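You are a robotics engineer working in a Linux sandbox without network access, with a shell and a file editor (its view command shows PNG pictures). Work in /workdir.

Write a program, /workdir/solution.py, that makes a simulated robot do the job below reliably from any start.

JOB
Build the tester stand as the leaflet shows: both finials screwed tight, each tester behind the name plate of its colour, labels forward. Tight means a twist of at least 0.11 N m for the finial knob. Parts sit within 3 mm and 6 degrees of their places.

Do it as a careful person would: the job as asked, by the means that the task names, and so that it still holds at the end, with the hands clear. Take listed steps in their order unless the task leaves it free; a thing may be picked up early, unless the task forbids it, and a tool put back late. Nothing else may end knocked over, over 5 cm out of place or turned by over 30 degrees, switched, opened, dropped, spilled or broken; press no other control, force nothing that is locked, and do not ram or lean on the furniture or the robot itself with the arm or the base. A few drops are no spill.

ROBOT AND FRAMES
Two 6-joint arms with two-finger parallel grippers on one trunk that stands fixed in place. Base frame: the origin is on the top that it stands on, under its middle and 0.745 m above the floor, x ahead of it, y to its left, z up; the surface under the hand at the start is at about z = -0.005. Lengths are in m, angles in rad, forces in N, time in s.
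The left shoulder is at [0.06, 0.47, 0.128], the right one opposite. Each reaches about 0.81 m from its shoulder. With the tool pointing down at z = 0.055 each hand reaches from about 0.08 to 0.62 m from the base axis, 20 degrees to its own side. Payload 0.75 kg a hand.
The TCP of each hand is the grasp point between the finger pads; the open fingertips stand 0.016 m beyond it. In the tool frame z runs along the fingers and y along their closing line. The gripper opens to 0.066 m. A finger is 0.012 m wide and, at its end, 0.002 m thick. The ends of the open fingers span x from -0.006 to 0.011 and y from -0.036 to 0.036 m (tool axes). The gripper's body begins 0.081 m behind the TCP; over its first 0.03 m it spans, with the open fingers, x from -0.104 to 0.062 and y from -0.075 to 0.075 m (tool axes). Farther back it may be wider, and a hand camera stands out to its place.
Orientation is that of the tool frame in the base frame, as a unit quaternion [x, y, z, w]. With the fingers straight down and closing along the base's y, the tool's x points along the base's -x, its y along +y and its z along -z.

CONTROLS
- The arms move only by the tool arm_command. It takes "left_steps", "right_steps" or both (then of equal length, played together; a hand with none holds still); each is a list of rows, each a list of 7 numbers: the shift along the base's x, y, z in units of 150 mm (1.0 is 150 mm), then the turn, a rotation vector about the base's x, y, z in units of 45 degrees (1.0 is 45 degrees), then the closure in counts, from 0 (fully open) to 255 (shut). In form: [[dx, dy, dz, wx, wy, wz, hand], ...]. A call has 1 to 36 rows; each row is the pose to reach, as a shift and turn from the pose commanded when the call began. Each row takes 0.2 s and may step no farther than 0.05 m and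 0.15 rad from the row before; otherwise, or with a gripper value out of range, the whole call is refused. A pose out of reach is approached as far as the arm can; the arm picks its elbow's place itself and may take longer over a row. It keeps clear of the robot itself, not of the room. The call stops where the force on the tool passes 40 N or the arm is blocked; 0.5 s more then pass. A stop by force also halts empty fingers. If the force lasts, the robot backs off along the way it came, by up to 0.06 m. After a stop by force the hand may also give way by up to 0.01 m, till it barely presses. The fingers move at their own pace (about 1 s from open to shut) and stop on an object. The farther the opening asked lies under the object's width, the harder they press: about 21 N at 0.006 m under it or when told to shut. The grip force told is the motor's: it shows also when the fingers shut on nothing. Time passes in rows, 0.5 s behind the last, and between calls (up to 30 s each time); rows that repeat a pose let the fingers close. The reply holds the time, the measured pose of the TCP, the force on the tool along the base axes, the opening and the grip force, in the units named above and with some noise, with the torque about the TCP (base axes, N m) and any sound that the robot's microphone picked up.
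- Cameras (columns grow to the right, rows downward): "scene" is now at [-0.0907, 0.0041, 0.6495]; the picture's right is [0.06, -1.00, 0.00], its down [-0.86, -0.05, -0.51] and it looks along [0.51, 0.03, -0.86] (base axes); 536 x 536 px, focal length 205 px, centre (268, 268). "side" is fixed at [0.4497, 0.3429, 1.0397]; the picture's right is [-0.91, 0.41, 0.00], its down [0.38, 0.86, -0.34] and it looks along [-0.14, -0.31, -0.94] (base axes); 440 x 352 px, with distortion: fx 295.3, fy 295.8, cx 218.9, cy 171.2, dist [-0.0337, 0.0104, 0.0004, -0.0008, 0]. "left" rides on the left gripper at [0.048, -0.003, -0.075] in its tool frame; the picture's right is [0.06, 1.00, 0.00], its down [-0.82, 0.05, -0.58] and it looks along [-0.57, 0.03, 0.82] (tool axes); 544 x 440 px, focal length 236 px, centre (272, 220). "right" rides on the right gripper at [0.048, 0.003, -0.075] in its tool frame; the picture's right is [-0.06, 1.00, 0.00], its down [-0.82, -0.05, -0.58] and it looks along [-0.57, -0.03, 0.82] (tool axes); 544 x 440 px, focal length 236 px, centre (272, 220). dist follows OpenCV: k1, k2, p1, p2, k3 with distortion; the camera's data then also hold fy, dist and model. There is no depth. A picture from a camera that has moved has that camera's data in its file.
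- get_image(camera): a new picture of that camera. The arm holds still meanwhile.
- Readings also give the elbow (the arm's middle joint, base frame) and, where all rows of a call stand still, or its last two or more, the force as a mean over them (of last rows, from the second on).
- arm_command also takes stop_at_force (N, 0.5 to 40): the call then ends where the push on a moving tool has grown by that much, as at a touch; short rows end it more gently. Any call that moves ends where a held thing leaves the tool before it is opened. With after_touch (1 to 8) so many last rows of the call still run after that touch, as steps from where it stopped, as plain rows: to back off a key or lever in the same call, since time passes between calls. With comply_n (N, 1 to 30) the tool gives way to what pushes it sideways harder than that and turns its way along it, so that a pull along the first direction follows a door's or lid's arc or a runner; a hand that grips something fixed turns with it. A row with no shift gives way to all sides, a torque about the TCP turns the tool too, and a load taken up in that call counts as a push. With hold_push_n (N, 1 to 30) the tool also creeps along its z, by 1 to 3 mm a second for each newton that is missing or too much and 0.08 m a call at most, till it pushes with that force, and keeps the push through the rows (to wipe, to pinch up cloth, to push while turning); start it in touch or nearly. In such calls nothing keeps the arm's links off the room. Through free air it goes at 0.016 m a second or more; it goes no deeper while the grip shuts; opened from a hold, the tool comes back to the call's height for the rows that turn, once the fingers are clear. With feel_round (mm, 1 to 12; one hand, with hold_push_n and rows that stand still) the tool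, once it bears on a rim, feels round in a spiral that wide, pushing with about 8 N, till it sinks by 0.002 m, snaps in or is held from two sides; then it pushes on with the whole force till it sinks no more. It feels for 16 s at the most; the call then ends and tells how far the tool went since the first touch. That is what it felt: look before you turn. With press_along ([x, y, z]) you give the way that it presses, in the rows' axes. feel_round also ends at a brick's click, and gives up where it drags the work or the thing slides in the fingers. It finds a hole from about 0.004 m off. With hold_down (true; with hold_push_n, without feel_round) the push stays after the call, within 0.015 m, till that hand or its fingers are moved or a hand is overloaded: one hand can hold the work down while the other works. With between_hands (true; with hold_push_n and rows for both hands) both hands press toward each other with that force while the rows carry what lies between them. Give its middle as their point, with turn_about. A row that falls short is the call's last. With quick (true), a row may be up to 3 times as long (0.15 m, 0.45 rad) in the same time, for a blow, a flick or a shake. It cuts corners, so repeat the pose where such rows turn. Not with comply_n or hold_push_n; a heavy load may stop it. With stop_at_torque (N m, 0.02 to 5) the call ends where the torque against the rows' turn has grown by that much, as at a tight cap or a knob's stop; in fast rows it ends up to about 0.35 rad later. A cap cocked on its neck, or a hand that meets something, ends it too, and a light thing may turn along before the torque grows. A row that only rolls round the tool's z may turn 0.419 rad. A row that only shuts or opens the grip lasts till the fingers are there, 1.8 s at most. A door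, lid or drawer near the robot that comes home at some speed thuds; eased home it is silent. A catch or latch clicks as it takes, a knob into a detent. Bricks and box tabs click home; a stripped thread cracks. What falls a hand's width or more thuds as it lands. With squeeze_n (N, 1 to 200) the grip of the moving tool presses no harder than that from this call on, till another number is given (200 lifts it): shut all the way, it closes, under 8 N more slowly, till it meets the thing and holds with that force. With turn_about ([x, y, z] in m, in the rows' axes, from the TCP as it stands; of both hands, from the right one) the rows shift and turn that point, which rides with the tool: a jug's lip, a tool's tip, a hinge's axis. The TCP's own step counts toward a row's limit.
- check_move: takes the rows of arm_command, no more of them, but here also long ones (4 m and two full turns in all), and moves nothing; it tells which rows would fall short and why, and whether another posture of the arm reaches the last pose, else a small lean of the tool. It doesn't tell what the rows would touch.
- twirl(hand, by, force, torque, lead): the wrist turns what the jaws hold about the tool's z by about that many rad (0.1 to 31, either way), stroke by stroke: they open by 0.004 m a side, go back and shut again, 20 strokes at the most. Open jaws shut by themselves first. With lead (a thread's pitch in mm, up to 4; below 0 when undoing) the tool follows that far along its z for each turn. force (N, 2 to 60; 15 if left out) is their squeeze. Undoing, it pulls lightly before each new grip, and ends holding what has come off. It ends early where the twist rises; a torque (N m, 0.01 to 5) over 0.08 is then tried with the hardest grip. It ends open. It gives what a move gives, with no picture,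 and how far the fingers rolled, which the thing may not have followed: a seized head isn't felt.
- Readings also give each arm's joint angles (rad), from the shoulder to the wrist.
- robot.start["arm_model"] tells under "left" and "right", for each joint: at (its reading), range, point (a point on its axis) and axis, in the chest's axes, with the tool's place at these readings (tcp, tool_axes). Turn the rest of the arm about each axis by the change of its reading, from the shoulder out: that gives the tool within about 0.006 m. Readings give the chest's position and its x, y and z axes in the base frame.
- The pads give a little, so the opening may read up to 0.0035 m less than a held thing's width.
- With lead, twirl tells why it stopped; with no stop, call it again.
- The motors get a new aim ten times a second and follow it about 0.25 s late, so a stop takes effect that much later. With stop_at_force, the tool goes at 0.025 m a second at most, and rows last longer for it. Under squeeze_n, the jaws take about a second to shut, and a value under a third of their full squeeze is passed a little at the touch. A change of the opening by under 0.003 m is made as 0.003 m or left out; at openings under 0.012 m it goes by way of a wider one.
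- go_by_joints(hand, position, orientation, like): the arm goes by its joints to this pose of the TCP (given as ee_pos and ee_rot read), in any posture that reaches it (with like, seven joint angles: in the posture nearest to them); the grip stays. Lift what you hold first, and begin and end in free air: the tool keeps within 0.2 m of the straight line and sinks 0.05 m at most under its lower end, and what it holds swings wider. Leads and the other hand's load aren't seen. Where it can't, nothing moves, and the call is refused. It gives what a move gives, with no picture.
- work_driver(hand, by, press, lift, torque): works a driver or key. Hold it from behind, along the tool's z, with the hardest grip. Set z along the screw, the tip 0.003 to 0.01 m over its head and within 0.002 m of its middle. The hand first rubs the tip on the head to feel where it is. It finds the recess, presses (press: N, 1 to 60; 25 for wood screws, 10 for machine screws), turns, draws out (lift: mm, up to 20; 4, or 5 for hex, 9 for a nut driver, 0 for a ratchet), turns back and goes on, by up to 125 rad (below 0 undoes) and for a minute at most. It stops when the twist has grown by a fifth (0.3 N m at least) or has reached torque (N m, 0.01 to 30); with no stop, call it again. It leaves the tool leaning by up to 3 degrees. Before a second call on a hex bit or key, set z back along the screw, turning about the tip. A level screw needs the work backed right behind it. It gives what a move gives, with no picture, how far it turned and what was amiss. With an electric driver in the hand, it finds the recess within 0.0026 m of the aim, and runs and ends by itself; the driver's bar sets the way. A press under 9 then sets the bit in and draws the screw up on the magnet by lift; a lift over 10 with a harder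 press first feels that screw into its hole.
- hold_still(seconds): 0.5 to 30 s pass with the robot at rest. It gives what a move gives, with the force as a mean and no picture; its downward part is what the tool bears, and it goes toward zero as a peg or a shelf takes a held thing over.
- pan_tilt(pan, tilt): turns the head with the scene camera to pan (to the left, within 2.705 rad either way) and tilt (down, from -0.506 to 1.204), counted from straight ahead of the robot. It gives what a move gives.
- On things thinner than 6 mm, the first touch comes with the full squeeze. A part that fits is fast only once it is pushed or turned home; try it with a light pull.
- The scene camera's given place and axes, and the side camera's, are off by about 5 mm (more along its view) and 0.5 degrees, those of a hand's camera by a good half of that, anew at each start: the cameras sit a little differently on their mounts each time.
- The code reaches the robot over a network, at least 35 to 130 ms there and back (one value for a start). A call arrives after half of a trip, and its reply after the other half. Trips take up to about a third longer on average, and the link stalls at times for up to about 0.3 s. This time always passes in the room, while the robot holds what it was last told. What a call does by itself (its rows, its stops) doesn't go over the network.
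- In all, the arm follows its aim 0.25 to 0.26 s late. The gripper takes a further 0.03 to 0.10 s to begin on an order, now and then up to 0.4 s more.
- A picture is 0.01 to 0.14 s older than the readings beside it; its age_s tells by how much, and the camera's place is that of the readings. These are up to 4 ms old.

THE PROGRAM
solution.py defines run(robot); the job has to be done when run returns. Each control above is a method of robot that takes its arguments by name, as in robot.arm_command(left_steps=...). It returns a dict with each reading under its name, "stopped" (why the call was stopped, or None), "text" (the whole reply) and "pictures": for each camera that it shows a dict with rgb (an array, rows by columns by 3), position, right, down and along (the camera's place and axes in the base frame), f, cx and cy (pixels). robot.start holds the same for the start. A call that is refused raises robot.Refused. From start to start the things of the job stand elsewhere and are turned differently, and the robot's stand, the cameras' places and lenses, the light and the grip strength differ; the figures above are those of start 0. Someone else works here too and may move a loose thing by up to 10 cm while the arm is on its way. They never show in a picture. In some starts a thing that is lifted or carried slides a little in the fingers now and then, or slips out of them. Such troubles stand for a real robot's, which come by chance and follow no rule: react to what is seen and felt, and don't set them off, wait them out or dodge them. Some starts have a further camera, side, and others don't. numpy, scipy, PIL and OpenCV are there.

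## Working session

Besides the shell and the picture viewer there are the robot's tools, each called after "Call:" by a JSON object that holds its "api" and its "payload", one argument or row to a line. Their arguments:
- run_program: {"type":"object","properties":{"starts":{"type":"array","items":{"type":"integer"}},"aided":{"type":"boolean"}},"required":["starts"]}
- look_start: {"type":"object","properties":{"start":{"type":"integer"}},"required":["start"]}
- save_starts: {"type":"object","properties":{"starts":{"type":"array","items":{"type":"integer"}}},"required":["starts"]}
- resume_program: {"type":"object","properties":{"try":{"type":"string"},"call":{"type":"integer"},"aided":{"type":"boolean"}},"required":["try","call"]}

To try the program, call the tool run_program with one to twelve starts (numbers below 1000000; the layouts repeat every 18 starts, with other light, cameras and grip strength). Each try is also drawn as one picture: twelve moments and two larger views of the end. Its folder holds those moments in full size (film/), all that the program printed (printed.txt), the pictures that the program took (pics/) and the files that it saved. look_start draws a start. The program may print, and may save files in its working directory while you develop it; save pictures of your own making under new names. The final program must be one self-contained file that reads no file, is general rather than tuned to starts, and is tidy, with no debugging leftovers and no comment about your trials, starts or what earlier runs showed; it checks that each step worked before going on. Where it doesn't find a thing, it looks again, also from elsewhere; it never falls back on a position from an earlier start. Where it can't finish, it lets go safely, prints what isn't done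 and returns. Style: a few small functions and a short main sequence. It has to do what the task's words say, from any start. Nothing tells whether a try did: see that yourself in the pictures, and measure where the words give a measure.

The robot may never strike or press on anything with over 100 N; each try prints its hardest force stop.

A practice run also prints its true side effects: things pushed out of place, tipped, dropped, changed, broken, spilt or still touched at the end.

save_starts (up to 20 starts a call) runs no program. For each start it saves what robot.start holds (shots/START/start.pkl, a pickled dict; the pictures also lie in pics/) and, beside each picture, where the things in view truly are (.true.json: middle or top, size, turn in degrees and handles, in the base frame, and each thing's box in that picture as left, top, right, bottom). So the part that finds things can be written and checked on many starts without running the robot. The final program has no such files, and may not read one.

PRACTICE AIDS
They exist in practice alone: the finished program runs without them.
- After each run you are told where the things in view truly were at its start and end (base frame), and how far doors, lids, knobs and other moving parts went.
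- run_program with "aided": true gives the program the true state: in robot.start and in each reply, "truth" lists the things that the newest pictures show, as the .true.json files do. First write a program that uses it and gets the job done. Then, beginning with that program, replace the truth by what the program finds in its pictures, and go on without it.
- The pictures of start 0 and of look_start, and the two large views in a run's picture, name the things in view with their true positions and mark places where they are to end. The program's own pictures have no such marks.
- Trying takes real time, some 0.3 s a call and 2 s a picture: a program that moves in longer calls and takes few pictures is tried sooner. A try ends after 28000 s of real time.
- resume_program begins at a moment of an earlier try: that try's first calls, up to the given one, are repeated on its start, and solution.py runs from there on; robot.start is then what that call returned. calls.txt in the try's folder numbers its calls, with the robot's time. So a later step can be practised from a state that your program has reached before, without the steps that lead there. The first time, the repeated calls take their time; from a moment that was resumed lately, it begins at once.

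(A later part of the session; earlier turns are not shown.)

View /workdir/v/a.png

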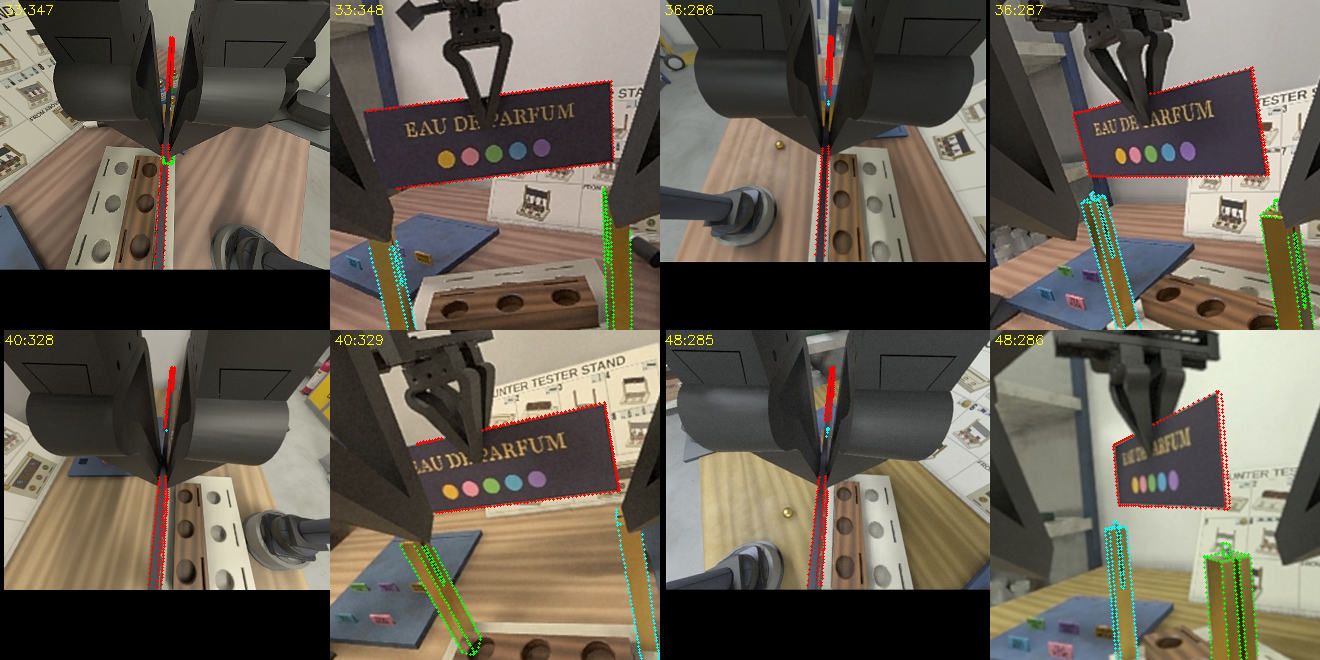

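```bash
cd /workdir && wc -l src/*.py dev.py && cat src/j_handling.py
```

```text
  162 src/a_geometry.py
   50 src/b_parts.py
  176 src/c_vision.py
   61 src/d_kinematics.py
  209 src/e_arm.py
  103 src/f_cell.py
  208 src/g_finding.py
  146 src/h_survey.py
  187 src/i_planning.py
  335 src/j_handling.py
   33 src/z_main.py
   84 dev.py
 1754 total


# ---------------------------------------------------------------- picking and placing

PECKS = [(0, 0), (0, 0), *circle(0, 0, 0, 1.5, 6)[[0, 3, 1, 4, 2, 5], :2]]
TOUCH_FORCE = 9  # N
LEAST_FRICTION, SEATING_TORQUE, FINIAL_TORQUE = 0.06, 0.06, 0.17  # N m; the last two count beyond the wrist's friction
STROKE = 2.8  # rad to either side of the last joint's zero
FINIAL_FOOT = 22  # how far a finial's foot stands beyond the tool point as it is screwed
IN_HAND = spread([1.5, 0.8, 1.5], [0.8, 2, 0.5])


def look(cell, eyes, thing, holder):
    """Pictures from these arms' cameras, by which what bears the thing is located anew."""
    views = [arm.photograph() for arm in eyes]
    if holder:
        seen = [track(cell, cell.plinth, views[:1], spread([2, 2, 1.5], [0, 0, 0.5]))]
        seen += [align(cell, view) for view in views[1:]]
        seen += [track(cell, post, views, spread([0.7, 0.7, 0], [1, 1, 0]))
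                 for post in cell.posts if holder is post or thing is cell.header]
        if len(eyes) > 1 and not any(seen):
            raise Trouble(f"the {holder.name} is not where it was")
    return views


def check_resting(cell, eyes, thing):
    """Locates a thing finely from where the hands are; it counts as lost if it isn't there."""
    views = look(cell, eyes, thing, thing.holder)
    if thing is cell.plinth:
        if not track(cell, thing, views, spread([5, 5, 1], [0, 0, 2])):
            raise Trouble("the plinth is not where it was")
    elif not recognise(cell, thing, views):
        cell.lose(thing, thing.pose)
        raise Trouble(f"the {thing.name} is not where it should be")
    log("SEEN", thing, thing.pose)  # LOG


def squared(grip, shape):
    """A held thing's pose in the tool, set flat against the pads."""
    across = unit(grip[1, :3] * [1, 1, 0]) if shape in ROUND else grip[1, :3].round()
    grip = twist([0, 0, 0, *np.cross(grip[:3, :3] @ across, [0, 1, 0])]) @ grip
    return shift(y=-grip[1, 3] * (abs(grip[1, 3]) < 10)) @ grip


def is_possible(cell, shape, pose, goal):
    """Whether a shape at this pose keeps out of all solids, but for the recess of its goal."""
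    points = apply(pose, shape.points)
    points = points[shape.distance(apply(inv(goal), points)) > 3]
    return all((solid.distance(apply(inv(at), points)) > -2).all() for solid, at in cell.solids())


def colour_share(thing, pose, views):
    """How much of a thing at this pose shows its colour just within its edges."""
    points = apply(pose, [0.85 * thing.shape.points + 0.15 * thing.shape.middle])
    return np.mean([view.likeness(points, thing.hue) for view in views])


def check_held(cell, arm, views, goal):
    """Locates the held thing: where it was first gripped, where it was last seen, or farther off."""
    shape, tool = arm.load.shape, arm.pose
    slack = IN_HAND * np.repeat([1, 0.01 if shape is FINIAL else 1], 3)
    first, last, slid = (Fit(shape, tool @ squared(grip, shape), views, slack * wider, cell.solids(), tool)
                         for grip, wider in ((arm.first_grip, 1), (arm.grip, 1), (arm.grip, [4, 1, 4, 2, 5, 3])))
    doubts = {first: 0, last: 0.03, slid: 0.06 if is_possible(cell, shape, slid.pose, goal) else 1}
    fit = max(doubts, key=lambda fit: fit.quality + 1.3 * colour_share(arm.load, fit.pose, views) - doubts[fit])
    if fit.quality < 0.3:
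        raise Trouble(f"the {arm.load.name} has shifted in the fingers")
    arm.grip = inv(tool) @ fit.pose @ turn(z=heading(inv(fit.pose) @ tool @ arm.grip) * (shape in ROUND))
    if shape is TESTER:
        label = read_label(cell, arm.load, tool @ arm.grip, views)
        arm.grip = arm.grip @ turn(z=label * (abs(label) < 25))
    log("HELD", arm.load, tool @ arm.grip)  # LOG


def grasp(cell, arm, thing, grip):
    """Closes the hand on a thing, unless a close look shows that it needs another grip."""
    arm.other.park()
    arm.opening, planned = OPEN, thing.pose
    arm.travel(arm.links.joints_for(backed_off(planned @ grip.pose)))
    check_resting(cell, [arm], thing)
    if (abs(difference(thing.pose, planned)) > spread(6, 8)).any():
        return False
    tool = thing.pose @ grip.pose
    arm.opening = min(grip.width + 16, OPEN)
    arm.approach(tool, way=way_out(tool), within=1.2)
    log("at grip", difference(arm.pose, tool) / spread(1, 1))  # LOG
    if norm(difference(arm.pose, tool)[:3]) > 5:
        raise Trouble(f"the hand does not get to the {thing.name}")
    if thing.shape is PLATE and not is_upright(thing.pose):
        sink(arm, 8, 2)
    arm.set_fingers(0)
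    log("gripped", thing.name, round(arm.width, 1), difference(arm.pose, tool) / spread(1, 1))  # LOG
    if not max(grip.width - 5, 0.7) < arm.width < grip.width + 3:
        raise Trouble(f"the fingers missed the {thing.name}")
    arm.load = thing
    arm.grip = arm.first_grip = shift(y=-(inv(arm.pose) @ tool)[1, 3]) @ inv(arm.pose) @ thing.pose
    return True


def sink(arm, most, step=5):
    """Lowers the hand till it, or what it holds, bears on something."""
    start = arm.pose
    for depth in np.arange(step, most + step, step):
        arm.slide(shift(z=-depth) @ start, step=5)
        log("   sink", depth, difference(arm.pose, start)[:3].round(1), arm.cell.readings[arm.side + "_contact_force"])  # LOG
        if (arm.pose - start)[2, 3] + depth > 2.5 and arm.cell.readings[arm.side + "_contact_force"][2] > TOUCH_FORCE:
            break
    arm.follow([arm.q])


def bring_observer(arm, goal, depth):
    """Has the other hand's camera watch the place where the held thing goes in, if it can."""
    foot = arm.load.shape.points[arm.load.shape.points[:, 2] == 0]
    seated = goal @ inv(arm.grip)
    room = [solid for tool in (arm.pose, seated, backed_off(seated)) for solid in arm.solids(arm.links.joints_for(tool))]
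    if arm.load.shape is FINIAL:
        room += [(PALM, seated @ turn(z=angle)) for angle in range(0, 360, 45)]
    try:
        points = apply(shift(z=depth + 15) @ goal, foot)
        arm.other.look_at([*points, *np.minimum(points, [np.inf, np.inf, 80])], 280 + goal[2, 3] / 4, 25 * arm.other.sign, 35, avoid=room)
        return [arm.other]
    except Trouble:
        return []


def between_posts(cell, goal):
    """The header card's pose between the tops of the posts, which have play in their sockets."""
    left, right = (apply(post.pose, (0, 0, 180))[:2] for post in cell.posts)
    return shift(*(left + right) / 2, goal[2, 3]) @ turn(z=np.arctan2(*(right - left)[::-1]) / DEG)


def insert(cell, arm, spot):
    """Carries the held thing to a spot and lowers it, again and again till the cameras show it in."""
    thing, (goal, depth, holder) = arm.load, spot
    foot = thing.shape.points[thing.shape.points[:, 2] == 0]
    on_holder = inv(holder.pose) @ goal if holder else None

    def sighted_goal():
        views = look(cell, eyes, thing, holder)
        pose = holder.pose @ on_holder if holder else spot.pose
        pose = between_posts(cell, pose) if holder and thing is cell.header else pose
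        check_held(cell, arm, views, pose)
        return pose

    arm.travel(arm.links.joints_for(shift(z=depth + LIFT) @ goal @ inv(arm.grip)))
    eyes = [arm] + (bring_observer(arm, goal, depth) if holder and depth else [])
    for peck in PECKS:
        tool = shift(*peck) @ sighted_goal() @ inv(arm.grip)
        if cell.gap(hand_solids(tool, arm.width), cell.solids(), 0) < -3:
            raise Trouble(f"the {thing.name} sits too far askew in the fingers")
        arm.approach(shift(z=depth + 3.5) @ tool, arm.grip[:3, 3], within=0.6 if depth else 2)
        log("hover", difference(arm.pose @ arm.grip, tool @ arm.grip) / spread(1, 1))  # LOG
        sink(arm, depth + 16, 5 if depth < 30 else 7)
        goal = sighted_goal()
        off = apply(arm.pose @ arm.grip, foot) - apply(goal, foot)
        aside, above = norm(off[:, :2].mean(0)), off[:, 2].max()
        log("down", thing.name, "aside %.1f above %.1f" % (aside, above), difference(arm.pose @ arm.grip, goal) / spread(1, 1))  # LOG
        if not depth or aside < 8 and above < min(2 + depth / 4, 7):
            cell.move(thing, goal)
            thing.sunk, thing.holder = depth, holder
            return eyes
        arm.slide(shift(z=depth + LIFT - above) @ arm.pose, step=8)
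    raise Trouble(f"the {thing.name} does not go in")


def over_stud(arm, post, height):
    """The tool, wound back for a stroke, when the foot of its finial is so high over a post at this pose."""
    tool = shift(*apply(post, (0, 0, 189 + height + FINIAL_FOOT))) @ pointing(0, 0)
    return tool @ turn(z=(-STROKE - arm.links.joints_for(tool)[5]) / DEG)


def post_lag(cell, arm, post, tool):
    """How far a post's stud lies from the held finial, along the closing line, after a pull to this pose."""
    arm.slide(tool, step=3)
    views, foot, tip = [arm.photograph()], apply(arm.pose, arm.grip[:3, 3]), (0, 0, 196)
    fits = [Fit(POST, guess, views, spread([3, 3, 0], [1.5, 1.5, 1]), cell.solids(post) + cell.loads(), guess @ shift(z=190))
            for guess in (post.pose, shift(*foot - apply(post.pose, tip)) @ post.pose)]
    lag = apply(max(fits, key=lambda fit: fit.quality).pose, tip) - foot
    log("pulled", (lag @ tool[:3, :3]).round(1), difference(arm.pose, tool)[:3], cell.readings[arm.side + "_contact_force"])  # LOG
    return lag @ tool[:3, 1]


def start_thread(cell, arm, post):
    """Turns the held finial on a post's stud till the post follows a light pull to either side."""
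    finial = arm.load
    arm.travel(arm.links.joints_for(over_stud(arm, post.pose, STUD_LENGTH + LIFT)))
    eyes = [arm] + bring_observer(arm, over_stud(arm, post.pose, 0) @ arm.grip, STUD_LENGTH)
    for peck in PECKS:
        check_held(cell, arm, look(cell, eyes, finial, post), finial.seat.pose)
        if arm.grip[2, 3] < FINIAL_FOOT - 7:
            raise Trouble(f"the {finial.name} has slid up between the fingers")
        tool = shift(*peck) @ over_stud(arm, post.pose, STUD_LENGTH - FINIAL_FOOT) @ shift(*-arm.grip[:3, 3])
        arm.approach(shift(z=3.5) @ tool, arm.grip[:3, 3])
        log("hover", difference(arm.pose, tool) / spread(1, 1), arm.grip[:3, 3])  # LOG
        finial.pose, finial.sunk, finial.holder = finial.seat
        arm.slide(shift(z=-8) @ arm.pose, step=3)
        arm.roll(STROKE)
        lifted = shift(z=5) @ tool @ turn(z=2 * STROKE / DEG)
        arm.slide(lifted, step=3)
        one_way, other_way = (post_lag(cell, arm, post, lifted @ shift(y=aside)) for aside in (6, -6))
        arm.slide(lifted, step=3)
        if other_way - one_way < 4.5:
            arm.slide(shift(z=-5) @ lifted, step=3)
            return eyes
        arm.roll(-STROKE)
        arm.slide(shift(z=9) @ tool, step=3)
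        finial.sunk, finial.holder = 0, None
    raise Trouble(f"the {finial.name} does not catch its thread")


def screw_tight(cell, arm):
    """Runs a finial down stroke by stroke, till it withstands the short turns that begin a stroke."""
    def twist_after(angle):
        arm.roll(angle - STROKE)
        log("   twist", angle, cell.readings[arm.side + "_ft_torque"][2])  # LOG
        return cell.readings[arm.side + "_ft_torque"][2]

    finial, friction = arm.load, []
    for _ in range(16):
        arm.set_fingers(42)
        friction.append(abs(twist_after(0)))
        arm.slide(over_stud(arm, finial.holder.seat.pose, 10))
        arm.approach(over_stud(arm, finial.holder.seat.pose, 0), within=1.2)
        arm.set_fingers(0)
        if arm.width < 21:
            raise Trouble(f"the fingers missed the {finial.name}")
        resistance = 0
        for angle in (0.1, 0.15, 0.2, 0.26):
            resistance = max(resistance, twist_after(angle) - max(np.mean(friction), LEAST_FRICTION))
            if resistance > FINIAL_TORQUE:
                finial.is_tight = True
                return
        if resistance < 0.6 * FINIAL_TORQUE:
            arm.roll(STROKE, stop_at_torque=SEATING_TORQUE)
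        log("stroke", round(arm.q[5], 2), cell.readings[arm.side + "_ft_torque"][2], apply(inv(finial.pose), arm.pose[:3, 3]), round(arm.width, 1))  # LOG
    raise Trouble(f"the {finial.name} does not get tight")


def let_go(arm):
    """Opens a little and backs away."""
    arm.load = None
    arm.set_fingers(min(arm.width + 16, OPEN))
    arm.slide(backed_off(arm.pose), step=10, rest=0)
    arm.set_fingers(OPEN)
    arm.trim()


def transfer(cell, thing, move):
    """Takes a thing to the move's spot or, if it doesn't go in there, back to where it was."""
    arm, origin, eyes = move.arm, thing.spot, [move.arm]
    if thing.holder not in cell.posts:
        thing.sunk, thing.holder, thing.is_tight = 0, None, False
        arm.slide(shift(z=origin.depth + LIFT + 4) @ arm.pose, step=6)
        arm.trim()
        try:
            eyes = start_thread(cell, arm, thing.base) if move.spot.holder in cell.posts else insert(cell, arm, move.spot)
        except Trouble:
            if not thing.sunk and arm.still_holds():
                arm.other.park()
                insert(cell, arm, origin)
                let_go(arm)
            raise
    if thing.holder in cell.posts:
        screw_tight(cell, arm)
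    let_go(arm)
    check_resting(cell, eyes, thing)


def carry_out(cell, thing, move):
    """Makes a move. A grip that ends in trouble is remembered, so that another is tried next."""
    log("STATE", cell, thing)  # LOG
    thing.failed_grips.append((move.arm, thing.pose @ move.grip.pose))
    if grasp(cell, move.arm, thing, move.grip):
        transfer(cell, thing, move)
    thing.failed_grips.pop()


def bring(cell, thing):
    """Gets a thing into its place, in as many moves as that takes."""
    for _ in range(8):
        if thing.pose is None:
            raise Trouble(f"the {thing.name} is not to be found")
        if thing.is_done:
            return
        move = plan(cell, thing, thing.seat)
        if move is None:
            raise Trouble(f"no hand can bring the {thing.name} to its place")
        carry_out(cell, thing, move)
    raise Trouble(f"the {thing.name} does not come right")


def set_ready(cell, finial):
    """Stands a finial where a hand can take it once the posts are up, if that is needed and can be done."""
    for _ in range(6):
        spot = finial.pose is not None and waiting_spot(cell, finial)
        move = spot and plan(cell, finial, spot)
        if not move:
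            return
        carry_out(cell, finial, move)


def draw_near(cell):
    """Slides the plinth, which is too heavy to carry, to where both hands can work on it."""
    plinth = cell.plinth
    for _ in range(4):
        by = plinth_slide(cell)
        move = by is not None and plan(cell, plinth, Spot(moved(plinth.pose, by), 0, None))
        if not move:
            return
        _, arm, grip, (goal, *_) = move
        if grasp(cell, arm, plinth, grip):
            lag, steps = np.zeros(6), 2 + int(max(abs(by) / spread(35, 12)))
            for share in [*np.linspace(1, 0, steps)[1:], 0]:
                wanted = moved(goal, -by * share)
                arm.slide(shift(z=3) @ moved(wanted, lag) @ inv(arm.grip), step=6)
                plinth.pose = level(arm.pose @ arm.grip, cell.table)
                if track(cell, plinth, [arm.photograph()], spread(4, [2, 2, 4])):
                    plinth.pose = level(plinth.pose, cell.table)
                    arm.grip = arm.grip @ inv(level(arm.pose @ arm.grip, cell.table)) @ plinth.pose
                lag = np.clip(lag + 0.7 * difference(wanted, plinth.pose), -spread(12, 4), spread(12, 4))
                log("slid", difference(plinth.pose, wanted) / spread(1, 1), difference(arm.pose @ arm.grip, plinth.pose)[2].round(1), round(arm.width, 1), cell.readings[arm.side + "_contact_force"])  # LOG
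            arm.slide(plinth.pose @ inv(arm.grip), step=6)
            let_go(arm)
            check_resting(cell, [arm], plinth)


def clear_hands(cell):
    """Sets down whatever is still held, and notes that it has to be looked for."""
    for arm in cell.arms:
        if arm.load not in (None, cell.plinth):
            if not arm.load.sunk and arm.still_holds():
                sink(arm, arm.pose[2, 3], 8)
            cell.lose(arm.load, level(arm.pose @ arm.grip, cell.table + 14))
        if arm.opening < OPEN:
            let_go(arm)
```

```bash
cd /workdir && cat src/z_main.py src/b_parts.py dev.py
```

```text
# ---------------------------------------------------------------- the job

def assemble(cell):
    """Follows the leaflet from the first step that is not done."""
    if not cell.riser.is_done:
        draw_near(cell)
        for finial in cell.finials:
            set_ready(cell, finial)
    for part in cell.parts:
        bring(cell, part)


def run(robot):
    """Looks at everything and builds what is missing, till a look shows the whole stand."""
    cell, look_over = Cell(robot), survey
    for _ in range(14):
        try:
            clear_hands(cell)
            look_over(cell)
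            look_over = take_stock
            if all(part.is_done for part in cell.parts):
                print("The stand is built.")
                return
            assemble(cell)
        except Trouble as trouble:
            print(f"Trouble: {trouble}.")
    with suppress(Trouble):
        clear_hands(cell)
        for arm in cell.arms:
            arm.park()
    print("Giving up. Not done:", ", ".join(part.name for part in cell.parts if not part.is_done) or "the last check")


# ---------------------------------------------------------------- the parts and the robot's body
# A part's origin is the middle of its foot; its x runs to the right and its front faces -y.

HUES = {"amber": 38, "pink": 335, "green": 112, "blue": 208, "purple": 260}
GOLD, BRASS, WALNUT, BLACK = 43, 40, 20, None
POCKET_DEPTH, SOCKET_DEPTH, GROOVE_DEPTH, SLOT_DEPTH, WELL_DEPTH, STUD_LENGTH = 7, 26, 73, 10, 15, 8
CHAMFER = 1.25


def openings(top, wells, rectangles):
    loops = [circle(x, y, -CHAMFER, 15.6) for x, y in wells]
    loops += [rectangle(x, y, -CHAMFER, *size) for x, y, *size in rectangles]
    return [edge for loop in loops for edge in dark_patch(loop + top)]


PLINTH_OPENINGS = openings((0, 0, 32), [(x, -37) for x in (-75, 0, 75)], [
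    *[(x, -72, 41.1, 3.5) for x in (-75, 0, 75)], *[(x, 70, 18.4, 22.4) for x in (-112, 112)], (0, 25, 190.8, 56.8)])
RISER_OPENINGS = [(x, 8) for x in (-64, 0, 64)], [(x, -19.5, 41.1, 3.5) for x in (-64, 64)]
PLINTH = Shape([box(260, 176, (0, 32))], marks=PLINTH_OPENINGS, sunk=CHAMFER)
RISER = Shape([box(190, 56, (0, 36))], box(100, 20, (10, 30)), openings((0, 0, 36), *RISER_OPENINGS), CHAMFER)
PLINTH_AND_RISER = Shape([box(260, 176, (0, 32)), box(190, (-3, 53), (25, 61))], sunk=CHAMFER,
                         marks=PLINTH_OPENINGS + openings((0, 25, 61), *RISER_OPENINGS))
POST = Shape([box(18, 22, (0, 189)), lathe((2, 189), (2, 197))], box(8, 12, (90, 170)), marks=[
    edge for side in (turn(y=90), turn(z=180) @ turn(y=90))
    for edge in dark_patch(apply(side, rectangle(-152.5, 0, 9, 73, 4)), side[:3, 2])])
HEADER = Shape([box(214, 3, (0, 72))], box(190, 0, (20, 66)))
PLATE = Shape([box(40, 3, (0, 28))], box(33, 0, (14, 25)))
FINIAL = Shape([lathe((11.9, 0), (11.9, 13), (10.25, 16.2), (6.5, 19), (2, 20))], circle(0, 0, 10, 6, 6),
               marks=dark_patch(circle(0, 0, 0, 3, 12)[::-1], (0, 0, -1)))
TESTER = Shape([lathe((15, 0), (15, 60.5), (8, 66)), lathe((9, 66), (9, 77)), lathe((5.9, 77), (5.9, 88))],
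               box(14, 14, (12, 56)))
CUP = Shape([lathe((15, 0), (15, 54.5)), lathe((10, 54.5), (10, 94))], box(12, 12, (8, 25)))
ROUND = (FINIAL, TESTER, CUP)
LABEL_SPAN = 70  # degrees from the middle of a tester's label to its edges
MATS = {"left": Shape([box(239, 271, (0, 14))]), "right": Shape([box(238, 260, (0, 14))])}
LEAFLET = Shape([apply(turn(x=-30), box(420, 2, (0, 297)))])
TABLE = Shape([box(1216, 792, (-2, 0))])
WALLS = Shape([box((615, 700), 900, (0, 900)), box((-700, -630), 900, (0, 900)), box(1400, (400, 500), (0, 900))])
UNEXPLORED = Shape([box((120, 620), (-400, 400), (0, 200)), box((300, 620), (-560, 0), (0, 200)), box((530, 800), 900, (0, 280))])
POLE = Shape([lathe((50, -20), (50, 55)), np.vstack([circle(15, 0, 40, 28), circle(-110, 0, 650, 28)])])

FINGER = Shape([np.array([(7.7, 0, 16), (7.7, 2, 16), (-3.5, 0, 12), (-3.5, 2, 12), (13, 0, -10), (-10, 0, -12), (-22, 5, -58),
                          (-24, 24, -54), (22, 8, -67), (27, 31, -52), *box(44, (8, 28), (-81, -80))])])
PALM = Shape([box(48, 150, (-104, -81)), box((-104, -20), 46, (-138, -88)), box((20, 62), 26, (-102, -68)),
              box(56, 68, (-215, -100))])
LOWER_LINK = Shape([box((-320, 25), 64, 56)])
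UPPER_LINK = Shape([np.vstack([lathe((28, 100), (28, 320)), box((40, 85), 90, (275, 325))])])
ARM_BASE = Shape([box((-200, 104), 208, (-20, 20)), lathe((90, 20), (90, 90), (60, 160))])


# ================= practice-only logging
import pickle as _pk, time as _tm, traceback as _tb, sys as _sys
np.set_printoptions(precision=2, suppress=True, linewidth=170)
_L = dict(calls=[], views=[], fits=[], notes=[]); _T0 = _tm.process_time(); _W0 = _tm.time()
_logf = open('log.txt', 'w')
def _tp(t): return shift(*np.array(t['centre']) * 1000) @ turn(z=t['yaw'])
def log(*a):
    if a[0] == 'SURVEY':
        c = a[1]; _L['survey'] = ([(t.name, _name(t.shape), t.pose, t.sunk) for t in c.things], _sol(c.scenery), len(_L['calls']))
        a = ('SURVEY missing', [t.name for t in c.things if t.pose is None], 'finials', [(t.pose[:3, 3].round(), t.pose[2, 2].round()) for t in c.finials if t.pose is not None])
    if a[0] == 'STATE':
        c = a[1]; _L.setdefault('states', []).append((len(_L['calls']), a[2].name, [(t.pose, t.sunk, c.things.index(t.holder) if t.holder else None, t.is_tight) for t in c.things])); return
    if a[0] in ('SEEN', 'HELD'):
        if a[1].shape in (FINIAL, PLINTH): return
        c = _L['cell']; T = _L['calls'][-1]['r'].get('truth')
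        if not T: return
        _L['tp'] = ([t for t in T if t['name'] == 'display plinth'] + [_L.get('tp') or [t for t in _L['st'] if t['name'] == 'display plinth'][0]])[0]
        mine = inv(c.plinth.pose @ shift(z=16)) @ a[2] @ shift(*a[1].shape.middle)
        t = min(T, key=lambda t: norm((inv(_tp(_L['tp'])) @ _tp(t) - mine)[:3, 3])); true = inv(_tp(_L['tp'])) @ _tp(t)
        a = (a[0], a[1].name, '|', t['name'], true[:3, 3].round(1), 'tilt', t['tilt'], 'err', (mine - true)[:3, 3].round(1), 'yaw err %.1f' % heading(inv(true) @ mine))
    print(f"[{len(_L['calls'])}]", *a, file=_logf, flush=True)
def _name(sh):
    for k, v in globals().items():
        if v is sh: return k
    for k, v in MATS.items():
        if v is sh: return f"MATS['{k}']"
def _sol(l): return [(_name(s), p) for s, p in l if _name(s)]
class _Robot:
    def __init__(s, r): s._r = r; s.start = r.start; s.Refused = r.Refused
    def __getattr__(s, n):
        def f(**k):
            r = getattr(s._r, n)(**k)
            who = [fr.name for fr in _tb.extract_stack()[:-1] if fr.name not in ('call', 'run', '<module>', 'f', 'g')][-5:]
            _L['calls'].append(dict(name=n, args=k, who=who, r={a: b for a, b in r.items() if a != 'pictures'},
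                aims=[(a.aim, a.lead) for a in _L['cell'].arms] if 'cell' in _L else None))
            extra = [l for l in r['text'].split('\n') if l and not l.startswith(('time', 'left_', 'right_', 'chest', 'head', 'stops so far', 'stopped')) and 'joints allow' not in l]
            if n != 'get_image' and (extra or r.get('stopped')): log('REPLY', n, r.get('stopped'), extra)
            return r
        return f
_vi = View.__init__
def _v(s, picture, pose, screens=()):
    _vi(s, picture, pose, screens); s.n = len(_L['calls'])
    _L['views'].append(dict(n=s.n, pic={k: v for k, v in picture.items() if k != 'rgb'}, pose=pose, screens=_sol(screens)))
View.__init__ = _v
_fi = Fit.__init__
def _f(s, shape, guess, views, slack, screens=(), frame=None):
    _fi(s, shape, guess, views, slack, screens, frame)
    who = _sys._getframe(1).f_code.co_name
    _L['fits'].append(dict(n=len(_L['calls']), who=who, shape=_name(shape), guess=guess, views=[(v.n, v.pose) for v in views], slack=slack, screens=_sol(screens), frame=frame, pose=s.pose, quality=s.quality, count=s.count))
    if not who.startswith('<'): log('fit', len(_L['fits']) - 1, who, _name(shape), 'q %.2f n %d' % (s.quality, s.count), 'moved', difference(s.pose, guess) / spread(1, 1))
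Fit.__init__ = _f
_ci = Cell.__init__
def _c(s, robot): _ci(s, robot); _L['cell'] = s
Cell.__init__ = _c
_ti = Trouble.__init__
def _t(s, *a): _ti(s, *a); log('TROUBLE', *a, [fr.name for fr in _tb.extract_stack()[:-1]][-5:])
Trouble.__init__ = _t
_ts = take_stock
class _Enough(Exception): pass
def take_stock(cell):
    todo = [p for p in cell.parts if not p.is_done][:1]; _L.setdefault('progress', []).append([p.name for p in todo])
    if todo and _L['progress'][-4:] == [[todo[0].name]] * 4:
        print('DEV SKIPS ' + todo[0].name); log('TROUBLE skip', todo[0].name)
        if len(cell.parts) < 12 or todo[0] is cell.riser: raise _Enough()
        cell.parts = [p for p in cell.parts if todo[0] not in (p, p.base) and not (p is cell.header and todo[0] in cell.posts)]
    _ts(cell)
_print = print; _said = set()
def print(*a, **k):
    if k: return _print(*a, **k)
    if a[0][:60] not in _said: _said.add(a[0][:60]); _print(a[0][:150], *a[1:])
_run = run
def run(robot):
    _L['st'] = robot.start.get('truth')
    try: _run(_Robot(robot))
    except Exception as e: log(_tb.format_exc()); print('CRASH', repr(e))
    finally:
        c = _L.pop('cell'); _L['errors'] = [a.links.errors for a in c.arms]; _L['mounts'] = [a.mount for a in c.arms]; _L['whites'] = [a.white for a in c.arms]
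        _L['things'] = [(t.name, _name(t.shape), t.pose) for t in c.things]; _L['scenery'] = _sol(c.scenery)
        _L['start'] = {a: b for a, b in robot.start.items() if a != 'pictures'}
        _L['start']['pictures'] = {n: {k: v for k, v in p.items() if k != 'rgb'} for n, p in robot.start['pictures'].items()}
        log('END cpu %.0f wall %.0f sim %.0f pics %d' % (_tm.process_time() - _T0, _tm.time() - _W0, c.readings['time'], len(_L['views'])))
        _pk.dump(_L, open('log.pkl', 'wb'))
```

```bash
cd /workdir && cat src/a_geometry.py src/c_vision.py src/d_kinematics.py
```

```text
"""Builds the counter tester stand of the leaflet with two arms.

Lengths are in mm and poses are 4 x 4 matrices in the base frame. Things are located by fitting
their outlines to the pictures; the arms are calibrated in the same way against the plinth.
"""
from collections import namedtuple
from contextlib import suppress
from itertools import product

import cv2
import numpy as np
from numpy.linalg import inv, norm
from scipy.optimize import least_squares
from scipy.spatial import ConvexHull
from scipy.spatial.distance import cdist
from scipy.spatial.transform import Rotation

RNG = np.random.default_rng(0)
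DEG = np.pi / 180


class Trouble(Exception):
    """A step did not work out."""


# ---------------------------------------------------------------- poses

def twist(v):
    """The pose with the shift v[:3] and the rotation vector v[3:]."""
    pose = np.eye(4)
    pose[:3, :3] = cv2.Rodrigues(np.array(v[3:], float))[0]
    pose[:3, 3] = v[:3]
    return pose


def untwist(pose):
    return np.r_[pose[:3, 3], Rotation.from_matrix(pose[:3, :3]).as_rotvec()]


def shift(x=0., y=0., z=0.):
    return twist([x, y, z, 0, 0, 0])


def turn(x=0., y=0., z=0.):
    """A turn about one axis, in degrees."""
    return twist([0, 0, 0, x * DEG, y * DEG, z * DEG])


def apply(pose, points):
    return np.asarray(points) @ pose[:3, :3].T + pose[:3, 3]


def difference(to, start):
    """Shift and rotation vector from one pose to another, in base axes."""
    return np.r_[to[:3, 3] - start[:3, 3], untwist(to @ inv(start))[3:]]


def moved(pose, by):
    """The pose after a shift and a turn about its own origin, in base axes."""
    result = twist(by) @ pose
    result[:3, 3] = pose[:3, 3] + by[:3]
    return result


def heading(pose):
    return np.arctan2(pose[1, 0], pose[0, 0]) / DEG


def level(pose, height):
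    """The pose stood upright at this height."""
    return shift(*pose[:2, 3], height) @ turn(z=heading(pose))


def is_upright(pose):
    return pose[2, 2] > 0.95


def unit(v):
    return v / (norm(v, axis=-1, keepdims=True) + 1e-12)


def spread(mm, degrees):
    """How far a pose may be off along and about its three axes."""
    return np.r_[np.broadcast_to(mm, 3), np.broadcast_to(degrees, 3) * DEG] + 1e-5


# ---------------------------------------------------------------- shapes

def box(x, y, z):
    """Corners of a box; each side is given as a range or as a size about zero."""
    return np.array(list(product(*[s if np.ndim(s) else (-s / 2, s / 2) for s in (x, y, z)])), float)


def circle(x, y, z, radius, count=24):
    a = np.arange(count) * 2 * np.pi / count
    return np.c_[x + radius * np.cos(a), y + radius * np.sin(a), np.full(count, z)]


def rectangle(x, y, z, length, width):
    return np.array([(-1, -1, 0), (1, -1, 0), (1, 1, 0), (-1, 1, 0)]) * [length / 2, width / 2, 0] + [x, y, z]


def lathe(*profile):
    return np.vstack([circle(0, 0, z, radius) for radius, z in profile])


def dark_patch(loop, normal=(0, 0, 1)):
    """Edges of a dark patch on a face; the loop runs anticlockwise as seen from outside."""
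    return [(a, b, normal, normal) for a, b in zip(loop, np.roll(loop, -1, axis=0))]


class Shape:
    """Convex pieces, marks on them and inner points (`core`) at which the thing's colour shows.

    An edge is two ends and the normals of its two faces.
    """

    def __init__(self, pieces, core=None, marks=(), sunk=0.):
        edges, self.planes, self.core, self.sunk = [], [], core, sunk
        for points in pieces:
            hull = ConvexHull(points)
            self.planes.append(np.unique(hull.equations.round(4), axis=0))
            normals = hull.equations[:, :3]
            for (face, corner), other in np.ndenumerate(hull.neighbors):
                if face < other and normals[face] @ normals[other] < 0.9999:
                    a, b = points[np.delete(hull.simplices[face], corner)]
                    edges.append((a, b, normals[face], normals[other]))
        self.edges = np.array(edges + list(marks), float)
        self.is_mark = np.arange(len(self.edges)) >= len(edges)
        self.is_sharp = (self.edges[:, 2] * self.edges[:, 3]).sum(1) < 0.3
        points = np.vstack([*pieces] + [np.linspace(a, b, 2 + int(norm(b - a) / 4)) for a, b, *_ in edges])
        self.points = points[np.unique(points // 5, axis=0, return_index=True)[1]]
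        self.middle = (points.min(0) + points.max(0)) / 2
        self.radius = norm(points - self.middle, axis=1).max()

    def distance(self, points):
        """Distance of points from the shape (less than the true one off a corner), negative inside."""
        return np.min([(points @ p[:, :3].T + p[:, 3]).max(1) for p in self.planes], axis=0)

    def hides(self, eye, points, swell):
        """Which points the shape, swollen by so much, hides from the eye."""
        hidden = np.zeros(len(points), bool)
        rays = points - eye
        along = np.clip(rays @ (self.middle - eye) / (rays * rays).sum(1), 0, 1)
        near = norm(eye + rays * along[:, None] - self.middle, axis=1) < self.radius + swell
        for planes in self.planes if near.any() else ():
            rate = rays[near] @ planes[:, :3].T + 1e-9
            meet = (swell - planes[:, :3] @ eye - planes[:, 3]) / rate
            enter, leave = np.where(rate < 0, meet, 0).max(1), np.where(rate > 0, meet, 1).min(1)
            hidden[near] |= enter < leave
        return hidden



def clearance(solids, others, enough):
    """The least gap between two lists of (shape, pose), or `enough` if it is wider."""
    for (a, at), (b, bt) in product(solids, others):
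        if norm(at[:3, :3] @ a.middle + at[:3, 3] - bt[:3, :3] @ b.middle - bt[:3, 3]) < a.radius + b.radius + enough:
            pose = inv(bt) @ at
            if b.distance(apply(pose, [a.middle]))[0] < a.radius + enough:
                enough = min(enough, b.distance(apply(pose, a.points)).min(), a.distance(apply(inv(pose), b.points)).min())
    return enough

# ---------------------------------------------------------------- pictures

PIXEL_ERROR, MODEL_ERROR = 0.4, 0.3


class View:
    """A picture with its camera's pose and the parts of the robot that may be in the way."""

    def __init__(self, picture, pose, screens=()):
        self.pose, self.screens = pose, list(screens)
        self.focal, self.centre = picture["f"], np.array([picture["cx"], picture["cy"]]) - 0.5
        self.rgb = cv2.GaussianBlur(np.asarray(picture["rgb"], np.float32), (0, 0), 0.7)
        self.size = np.array(self.rgb.shape[1::-1])
        self.tone = np.log(self.rgb + 40)
        dx, dy = (cv2.Sobel(self.tone, -1, *order) / 8 for order in ((1, 0), (0, 1)))
        doubled = np.dstack([(dx * dx - dy * dy).sum(2), (2 * dx * dy).sum(2)])
        doubled /= (dx * dx + dy * dy).sum(2, keepdims=True) + 0.035 ** 2
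        self.edge_fields = {blur: cv2.GaussianBlur(doubled, (0, 0), blur) for blur in (0.7, 1.5, 3, 5)}

    def correct(self, pose):
        self.screens = [(shape, pose @ inv(self.pose) @ at) for shape, at in self.screens]
        self.pose = pose

    def project(self, points):
        local = (points - self.pose[:3, 3]) @ self.pose[:3, :3]
        return local[..., :2] / np.maximum(local[..., 2:], 1e-3) * self.focal + self.centre

    def sees(self, points, screens):
        """Which points lie in the picture and behind none of the (shape, pose) screens."""
        pixels = self.project(points)
        seen = ((pixels > 3) & (pixels < self.size - 4)).all(1)
        points = points + 2.5 * unit(self.pose[:3, 3] - points)
        for shape, pose in self.screens + list(screens):
            back = inv(pose)
            seen[seen] = ~shape.hides(apply(back, self.pose[:3, 3]), apply(back, points[seen]), 1.0)
        return seen

    def colours(self, points):
        """Hue, saturation and brightness at rows of points."""
        return cv2.split(cv2.cvtColor(sample(self.rgb, self.project(points)) / self.arm.white, cv2.COLOR_RGB2HSV))

    def likeness(self, points, hue):
        """How well each row of points shows this hue, or black if it is None."""
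        h, s, v = self.colours(points)
        if hue is None:
            return np.clip((0.4 - v) / 0.15, 0, 1).mean(1)
        is_warm = hue in (GOLD, HUES["amber"])  # wood comes close to these hues, but is duller
        vivid, width = ((s - 0.38) / 0.14, 16) if is_warm else (s / 0.3, 30)
        return (np.clip(vivid, 0, 1) * np.exp(-(((h - hue + 180) % 360 - 180) / width) ** 4)).mean(1)


def sample(image, pixels):
    return cv2.remap(image, pixels.astype(np.float32), None, cv2.INTER_LINEAR)


class Outline:
    """Points along the edges that a view shows of a shape, and how a twist in `frame` moves them."""

    def __init__(self, view, shape, pose, frame=None, screens=None, most=500):
        eye = apply(inv(pose), view.pose[:3, 3])
        a, b, one, other = shape.edges.transpose(1, 0, 2)
        facing = np.array([(unit(eye - a) * normal).sum(1) for normal in (one, other)])
        shown = (facing.prod(0) < 0) | (facing.min(0) > 0.2 * shape.is_mark) & (shape.is_mark | shape.is_sharp)
        a, along = a[shown], (b - a)[shown]
        ends = np.r_[0, np.cumsum(norm(unit(a - eye) - unit(a + along - eye), axis=1) * view.focal + 1e-6)]
        places = np.interp(np.arange(1, ends[-1], max(2.5, ends[-1] / most)), ends, np.arange(len(ends)))
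        edge = places.astype(int)
        points = a[edge] + along[edge] * (places - edge)[:, None]
        seen = ~shape.hides(eye, points, -0.2 - shape.sunk)
        if screens is not None:
            seen &= view.sees(apply(pose, points), screens)
        points, edge = points[seen], edge[seen]
        self.view, self.is_mark = view, shape.is_mark[shown][edge]
        self.points = apply(pose, points)
        self.pixels = view.project(self.points)
        self.tangent = unit(view.project(apply(pose, points + 0.01 * unit(along[edge]))) - self.pixels)
        self.normal = self.tangent[:, ::-1] * [-1, 1]
        if frame is not None:
            local = apply(inv(frame), self.points)
            self.motion = np.array([view.project(apply(frame @ twist(step), local)) - self.pixels
                                    for step in np.eye(6) * 1e-5]) / 1e-5

    def agreement(self, pixels, blur):
        """For each set of pixels, how many of the points lie there on an edge of their direction."""
        x, y = self.normal.T
        field = sample(self.view.edge_fields[blur], pixels)
        return field.reshape(len(pixels), -1) @ np.c_[x * x - y * y, 2 * x * y].ravel().astype(np.float32)

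    def measure(self, reach):
        """Per point: its motion across the edge and the offset of the picture's edge, in units of
        their error, and a weight. Errors along an outline are alike, so it counts for few points."""
        steps = np.arange(-reach - 0.5, reach + 0.6, 0.25)
        line = self.pixels[:, None] + self.normal[:, None] * steps[:, None]
        profile = sum(sample(self.view.tone, line + k * self.tangent[:, None]) for k in (-1, 0, 1)) / 3
        level = np.exp(profile)
        rise = (level[:, 4:] - level[:, :-4]) / level.mean(1, keepdims=True)
        strength = norm(rise, axis=2) * (~self.is_mark[:, None] | (rise.sum(2) > 0))
        steps = steps[2:-2]
        peak = (strength * np.exp(-0.5 * (steps / reach) ** 2)).argmax(1)
        top = strength[np.arange(len(peak)), peak]
        crest = np.maximum(strength - 0.6 * top[:, None], 1e-9) * (abs(steps - steps[peak, None]) < 1.3)
        weight = top ** 2 / (top ** 2 + 0.05 ** 2) * (abs(steps[peak]) < reach) * min(1, 20 / len(peak))
        error = np.hypot(PIXEL_ERROR, MODEL_ERROR * self.view.focal / norm(self.points - self.view.pose[:3, 3], axis=1))
        return ((self.motion * self.normal).sum(2) / error).T, crest @ steps / crest.sum(1) / error, weight


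class Fit:
    """The pose near a guess at which a shape's edges match the views.

    `slack` tells how far the guess may be off, along and about the axes of `frame`. `quality`
    is the share of the visible edges that the pictures bear out.
    """

    def __init__(self, shape, guess, views, slack, screens=(), frame=None):
        self.shape, self.guess, self.views, self.slack, self.screens = shape, guess, views, slack, screens
        self.frame = guess if frame is None else frame
        self.offset, self.information = np.zeros(6), np.zeros((6, 6))
        self.move(0)
        if self.count:
            self.search()
        for reach in (3, 2, 2):
            if self.count:
                self.refine(reach)
        self.quality = sum(o.agreement(o.pixels[None], 0.7)[0] for o in self.outlines) / (self.count + 10)

    def move(self, by):
        self.offset = self.offset + by
        frame = self.frame @ twist(self.offset)
        self.pose = frame @ inv(self.frame) @ self.guess
        outlines = [Outline(view, self.shape, self.pose, frame, self.screens) for view in self.views]
        self.outlines = [outline for outline in outlines if len(outline.pixels)]
        self.count = sum(len(outline.pixels) for outline in self.outlines)

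    def search(self):
        """Narrows a cloud of random twists down on ever less blurred edges."""
        blur = max(np.median(norm(o.motion.T * self.slack, axis=(0, 2))) for o in self.outlines) / 2
        mean, scatter = np.zeros(6), np.eye(6)
        for level in [b for b in (5, 5, 3, 3, 1.5) if b < blur] + [1.5, 0.7]:
            cloud = mean + RNG.normal(size=(1500 if level > 2 else 400, 6)) @ np.linalg.cholesky(scatter).T
            score = sum(o.agreement(o.pixels + np.tensordot(cloud * self.slack, o.motion, 1), level)
                        for o in self.outlines)
            best = cloud[np.argsort(-score * np.exp(-0.01 * (cloud ** 2).sum(1)))[:25]]
            mean, scatter = best[:8].mean(0), 1.5 * np.cov(best.T) + 1e-6 * np.eye(6)
        self.move(mean * self.slack)

    def refine(self, reach):
        motion, offset, weight = map(np.concatenate, zip(*[o.measure(reach) for o in self.outlines]))
        step = np.zeros(6)
        for _ in range(5):
            trust = weight / (1 + ((offset - motion @ step) / (0.6 * reach)) ** 2)
            self.information = motion.T @ (motion * trust[:, None])
            step = np.linalg.solve(self.information + np.diag(self.slack ** -2.),
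                                   motion.T @ (offset * trust) - self.offset / self.slack ** 2)
        self.move(step)



def grid(reach, step):
    """Level shifts out to a reach along x and y."""
    return np.array(list(product(*[np.arange(-far, far + 1, step) for far in np.broadcast_to(reach, 2)], [0.])))


def sweep(shape, poses, shifts, views, blur, most, screens=(), hues=()):
    """How well the views' edges bear out each pose (rows) after each shift (columns)."""
    middles = np.mean([apply(pose, shape.middle) for pose in poses], axis=0) + shifts
    shown = [(view, view.sees(middles, screens)) for view in views]
    shown = sorted(shown, key=lambda entry: -entry[1].mean() / norm(entry[0].pose[:3, 3] - middles.mean(0)))[:6]
    scores = np.zeros((len(poses), len(shifts)))
    for (view, seen), (score, pose) in product(shown, zip(scores, poses)):
        if seen.any():
            outline = Outline(view, shape, shift(*shifts[seen].mean(0)) @ pose, most=most)
            pixels = view.project(outline.points + (shifts[seen] - shifts[seen].mean(0))[:, None])
            colour = np.prod([0.2 + view.likeness(apply(pose, shape.core) + shifts[seen, None], hue) for hue in hues], axis=0)
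            score[seen] += colour * outline.agreement(pixels, blur) / len(outline.points)
    return scores / (1 + sum(seen for _, seen in shown))

# ---------------------------------------------------------------- kinematics

UPPER_ARM, FOREARM, HAND_LENGTH = (59.6, 0., 300.), 300., 199.7
JOINT_RANGE = np.array([[-3.05, -1.81, 0.04, -3.05, 0.2, -3.05], [3.05, 1.22, 3.1, 3.05, 2.19, 3.05]])
# Usual sizes of an arm's errors: joint zeros, sag, base place, link lengths, camera mount.
ERROR_SIZES = np.r_[0.03, 0.015, 0.02, [0.05] * 3, [2e-5] * 4, [3.] * 3, [1.] * 2, spread(3, 0.3)]


def pointing(azimuth, tilt, roll=0.):
    """A tool that points down, tilted towards an azimuth. Unrolled, its camera looks that way."""
    return turn(z=azimuth) @ turn(y=180 - tilt) @ turn(z=roll)


class Linkage:
    """An arm's geometry: as its motors read it, and with its calibrated errors."""

    def __init__(self, shoulder):
        self.shoulder = np.array(shoulder, float)
        self.errors = np.zeros(len(ERROR_SIZES))

    def chain(self, q, longer=(0, 0)):
        """Frames of the shoulder, elbow, forearm, wrist and tool."""
        shoulder = shift(*self.shoulder) @ turn(z=q[0] / DEG) @ turn(y=q[1] / DEG)
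        elbow = shoulder @ twist([*np.add(UPPER_ARM, [0, 0, longer[0]]), 0, q[2] - np.pi / 2, 0])
        forearm = elbow @ twist([FOREARM + longer[1], 0, 0, q[3], 0, 0])
        wrist = forearm @ turn(y=q[4] / DEG + 90)
        return shoulder, elbow, forearm, wrist, wrist @ twist([0, 0, HAND_LENGTH, 0, 0, q[5]])

    def read_pose(self, q):
        return self.chain(q)[-1]

    def read_joints(self, pose):
        """The joint angles that read as this pose, elbow up; out of reach, the arm is stretched."""
        x, y, z = apply(pose, [0, 0, -HAND_LENGTH]) - self.shoulder
        upper, span = norm(UPPER_ARM), norm([x, y, z])
        crank = np.arctan2(UPPER_ARM[0], UPPER_ARM[2])
        at_shoulder = np.arccos(np.clip((upper ** 2 + span ** 2 - FOREARM ** 2) / (2 * upper * span), -1, 1))
        bend = np.arccos(np.clip((span ** 2 - upper ** 2 - FOREARM ** 2) / (2 * upper * FOREARM), -1, 1))
        q = [np.arctan2(y, x), np.arctan2(np.hypot(x, y), z) - at_shoulder - crank, bend + crank]
        r = turn(y=90 - (q[1] + q[2]) / DEG) @ turn(z=-q[0] / DEG) @ pose
        return np.r_[q, np.arctan2(r[1, 2], -r[2, 2]), np.arccos(np.clip(r[0, 2], -1, 1)), np.arctan2(r[0, 1], -r[0, 0])]

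    def true_pose(self, q):
        zeros, sag, base, longer, _ = np.split(self.errors, [6, 10, 13, 15])
        *joints, tool = self.chain(q)
        arms = [(joint[:2, axis], tool[:2, 3] - joint[:2, 3]) for joint, axis in zip(joints, (1, 1, 0, 1))]
        levers = [axis[1] * out[0] - axis[0] * out[1] for axis, out in arms]
        return shift(*base) @ self.chain(q + zeros + np.r_[0, sag * levers, 0], longer)[-1]

    def joints_for(self, pose, rounds=3):
        """The joint readings at which the tool truly has this pose."""
        wish = pose
        for _ in range(rounds):
            q = self.read_joints(wish) - self.errors[:6]
            wish = moved(wish, difference(pose, self.true_pose(q)))
        return self.read_joints(wish) - self.errors[:6]

    def allows(self, q, margin=0.):
        """Whether the joints are in range, with the elbow well short of straight."""
        return q[2] > 0.5 + 2 * margin and (q > JOINT_RANGE[0] + margin).all() and (q < JOINT_RANGE[1] - margin).all()
```

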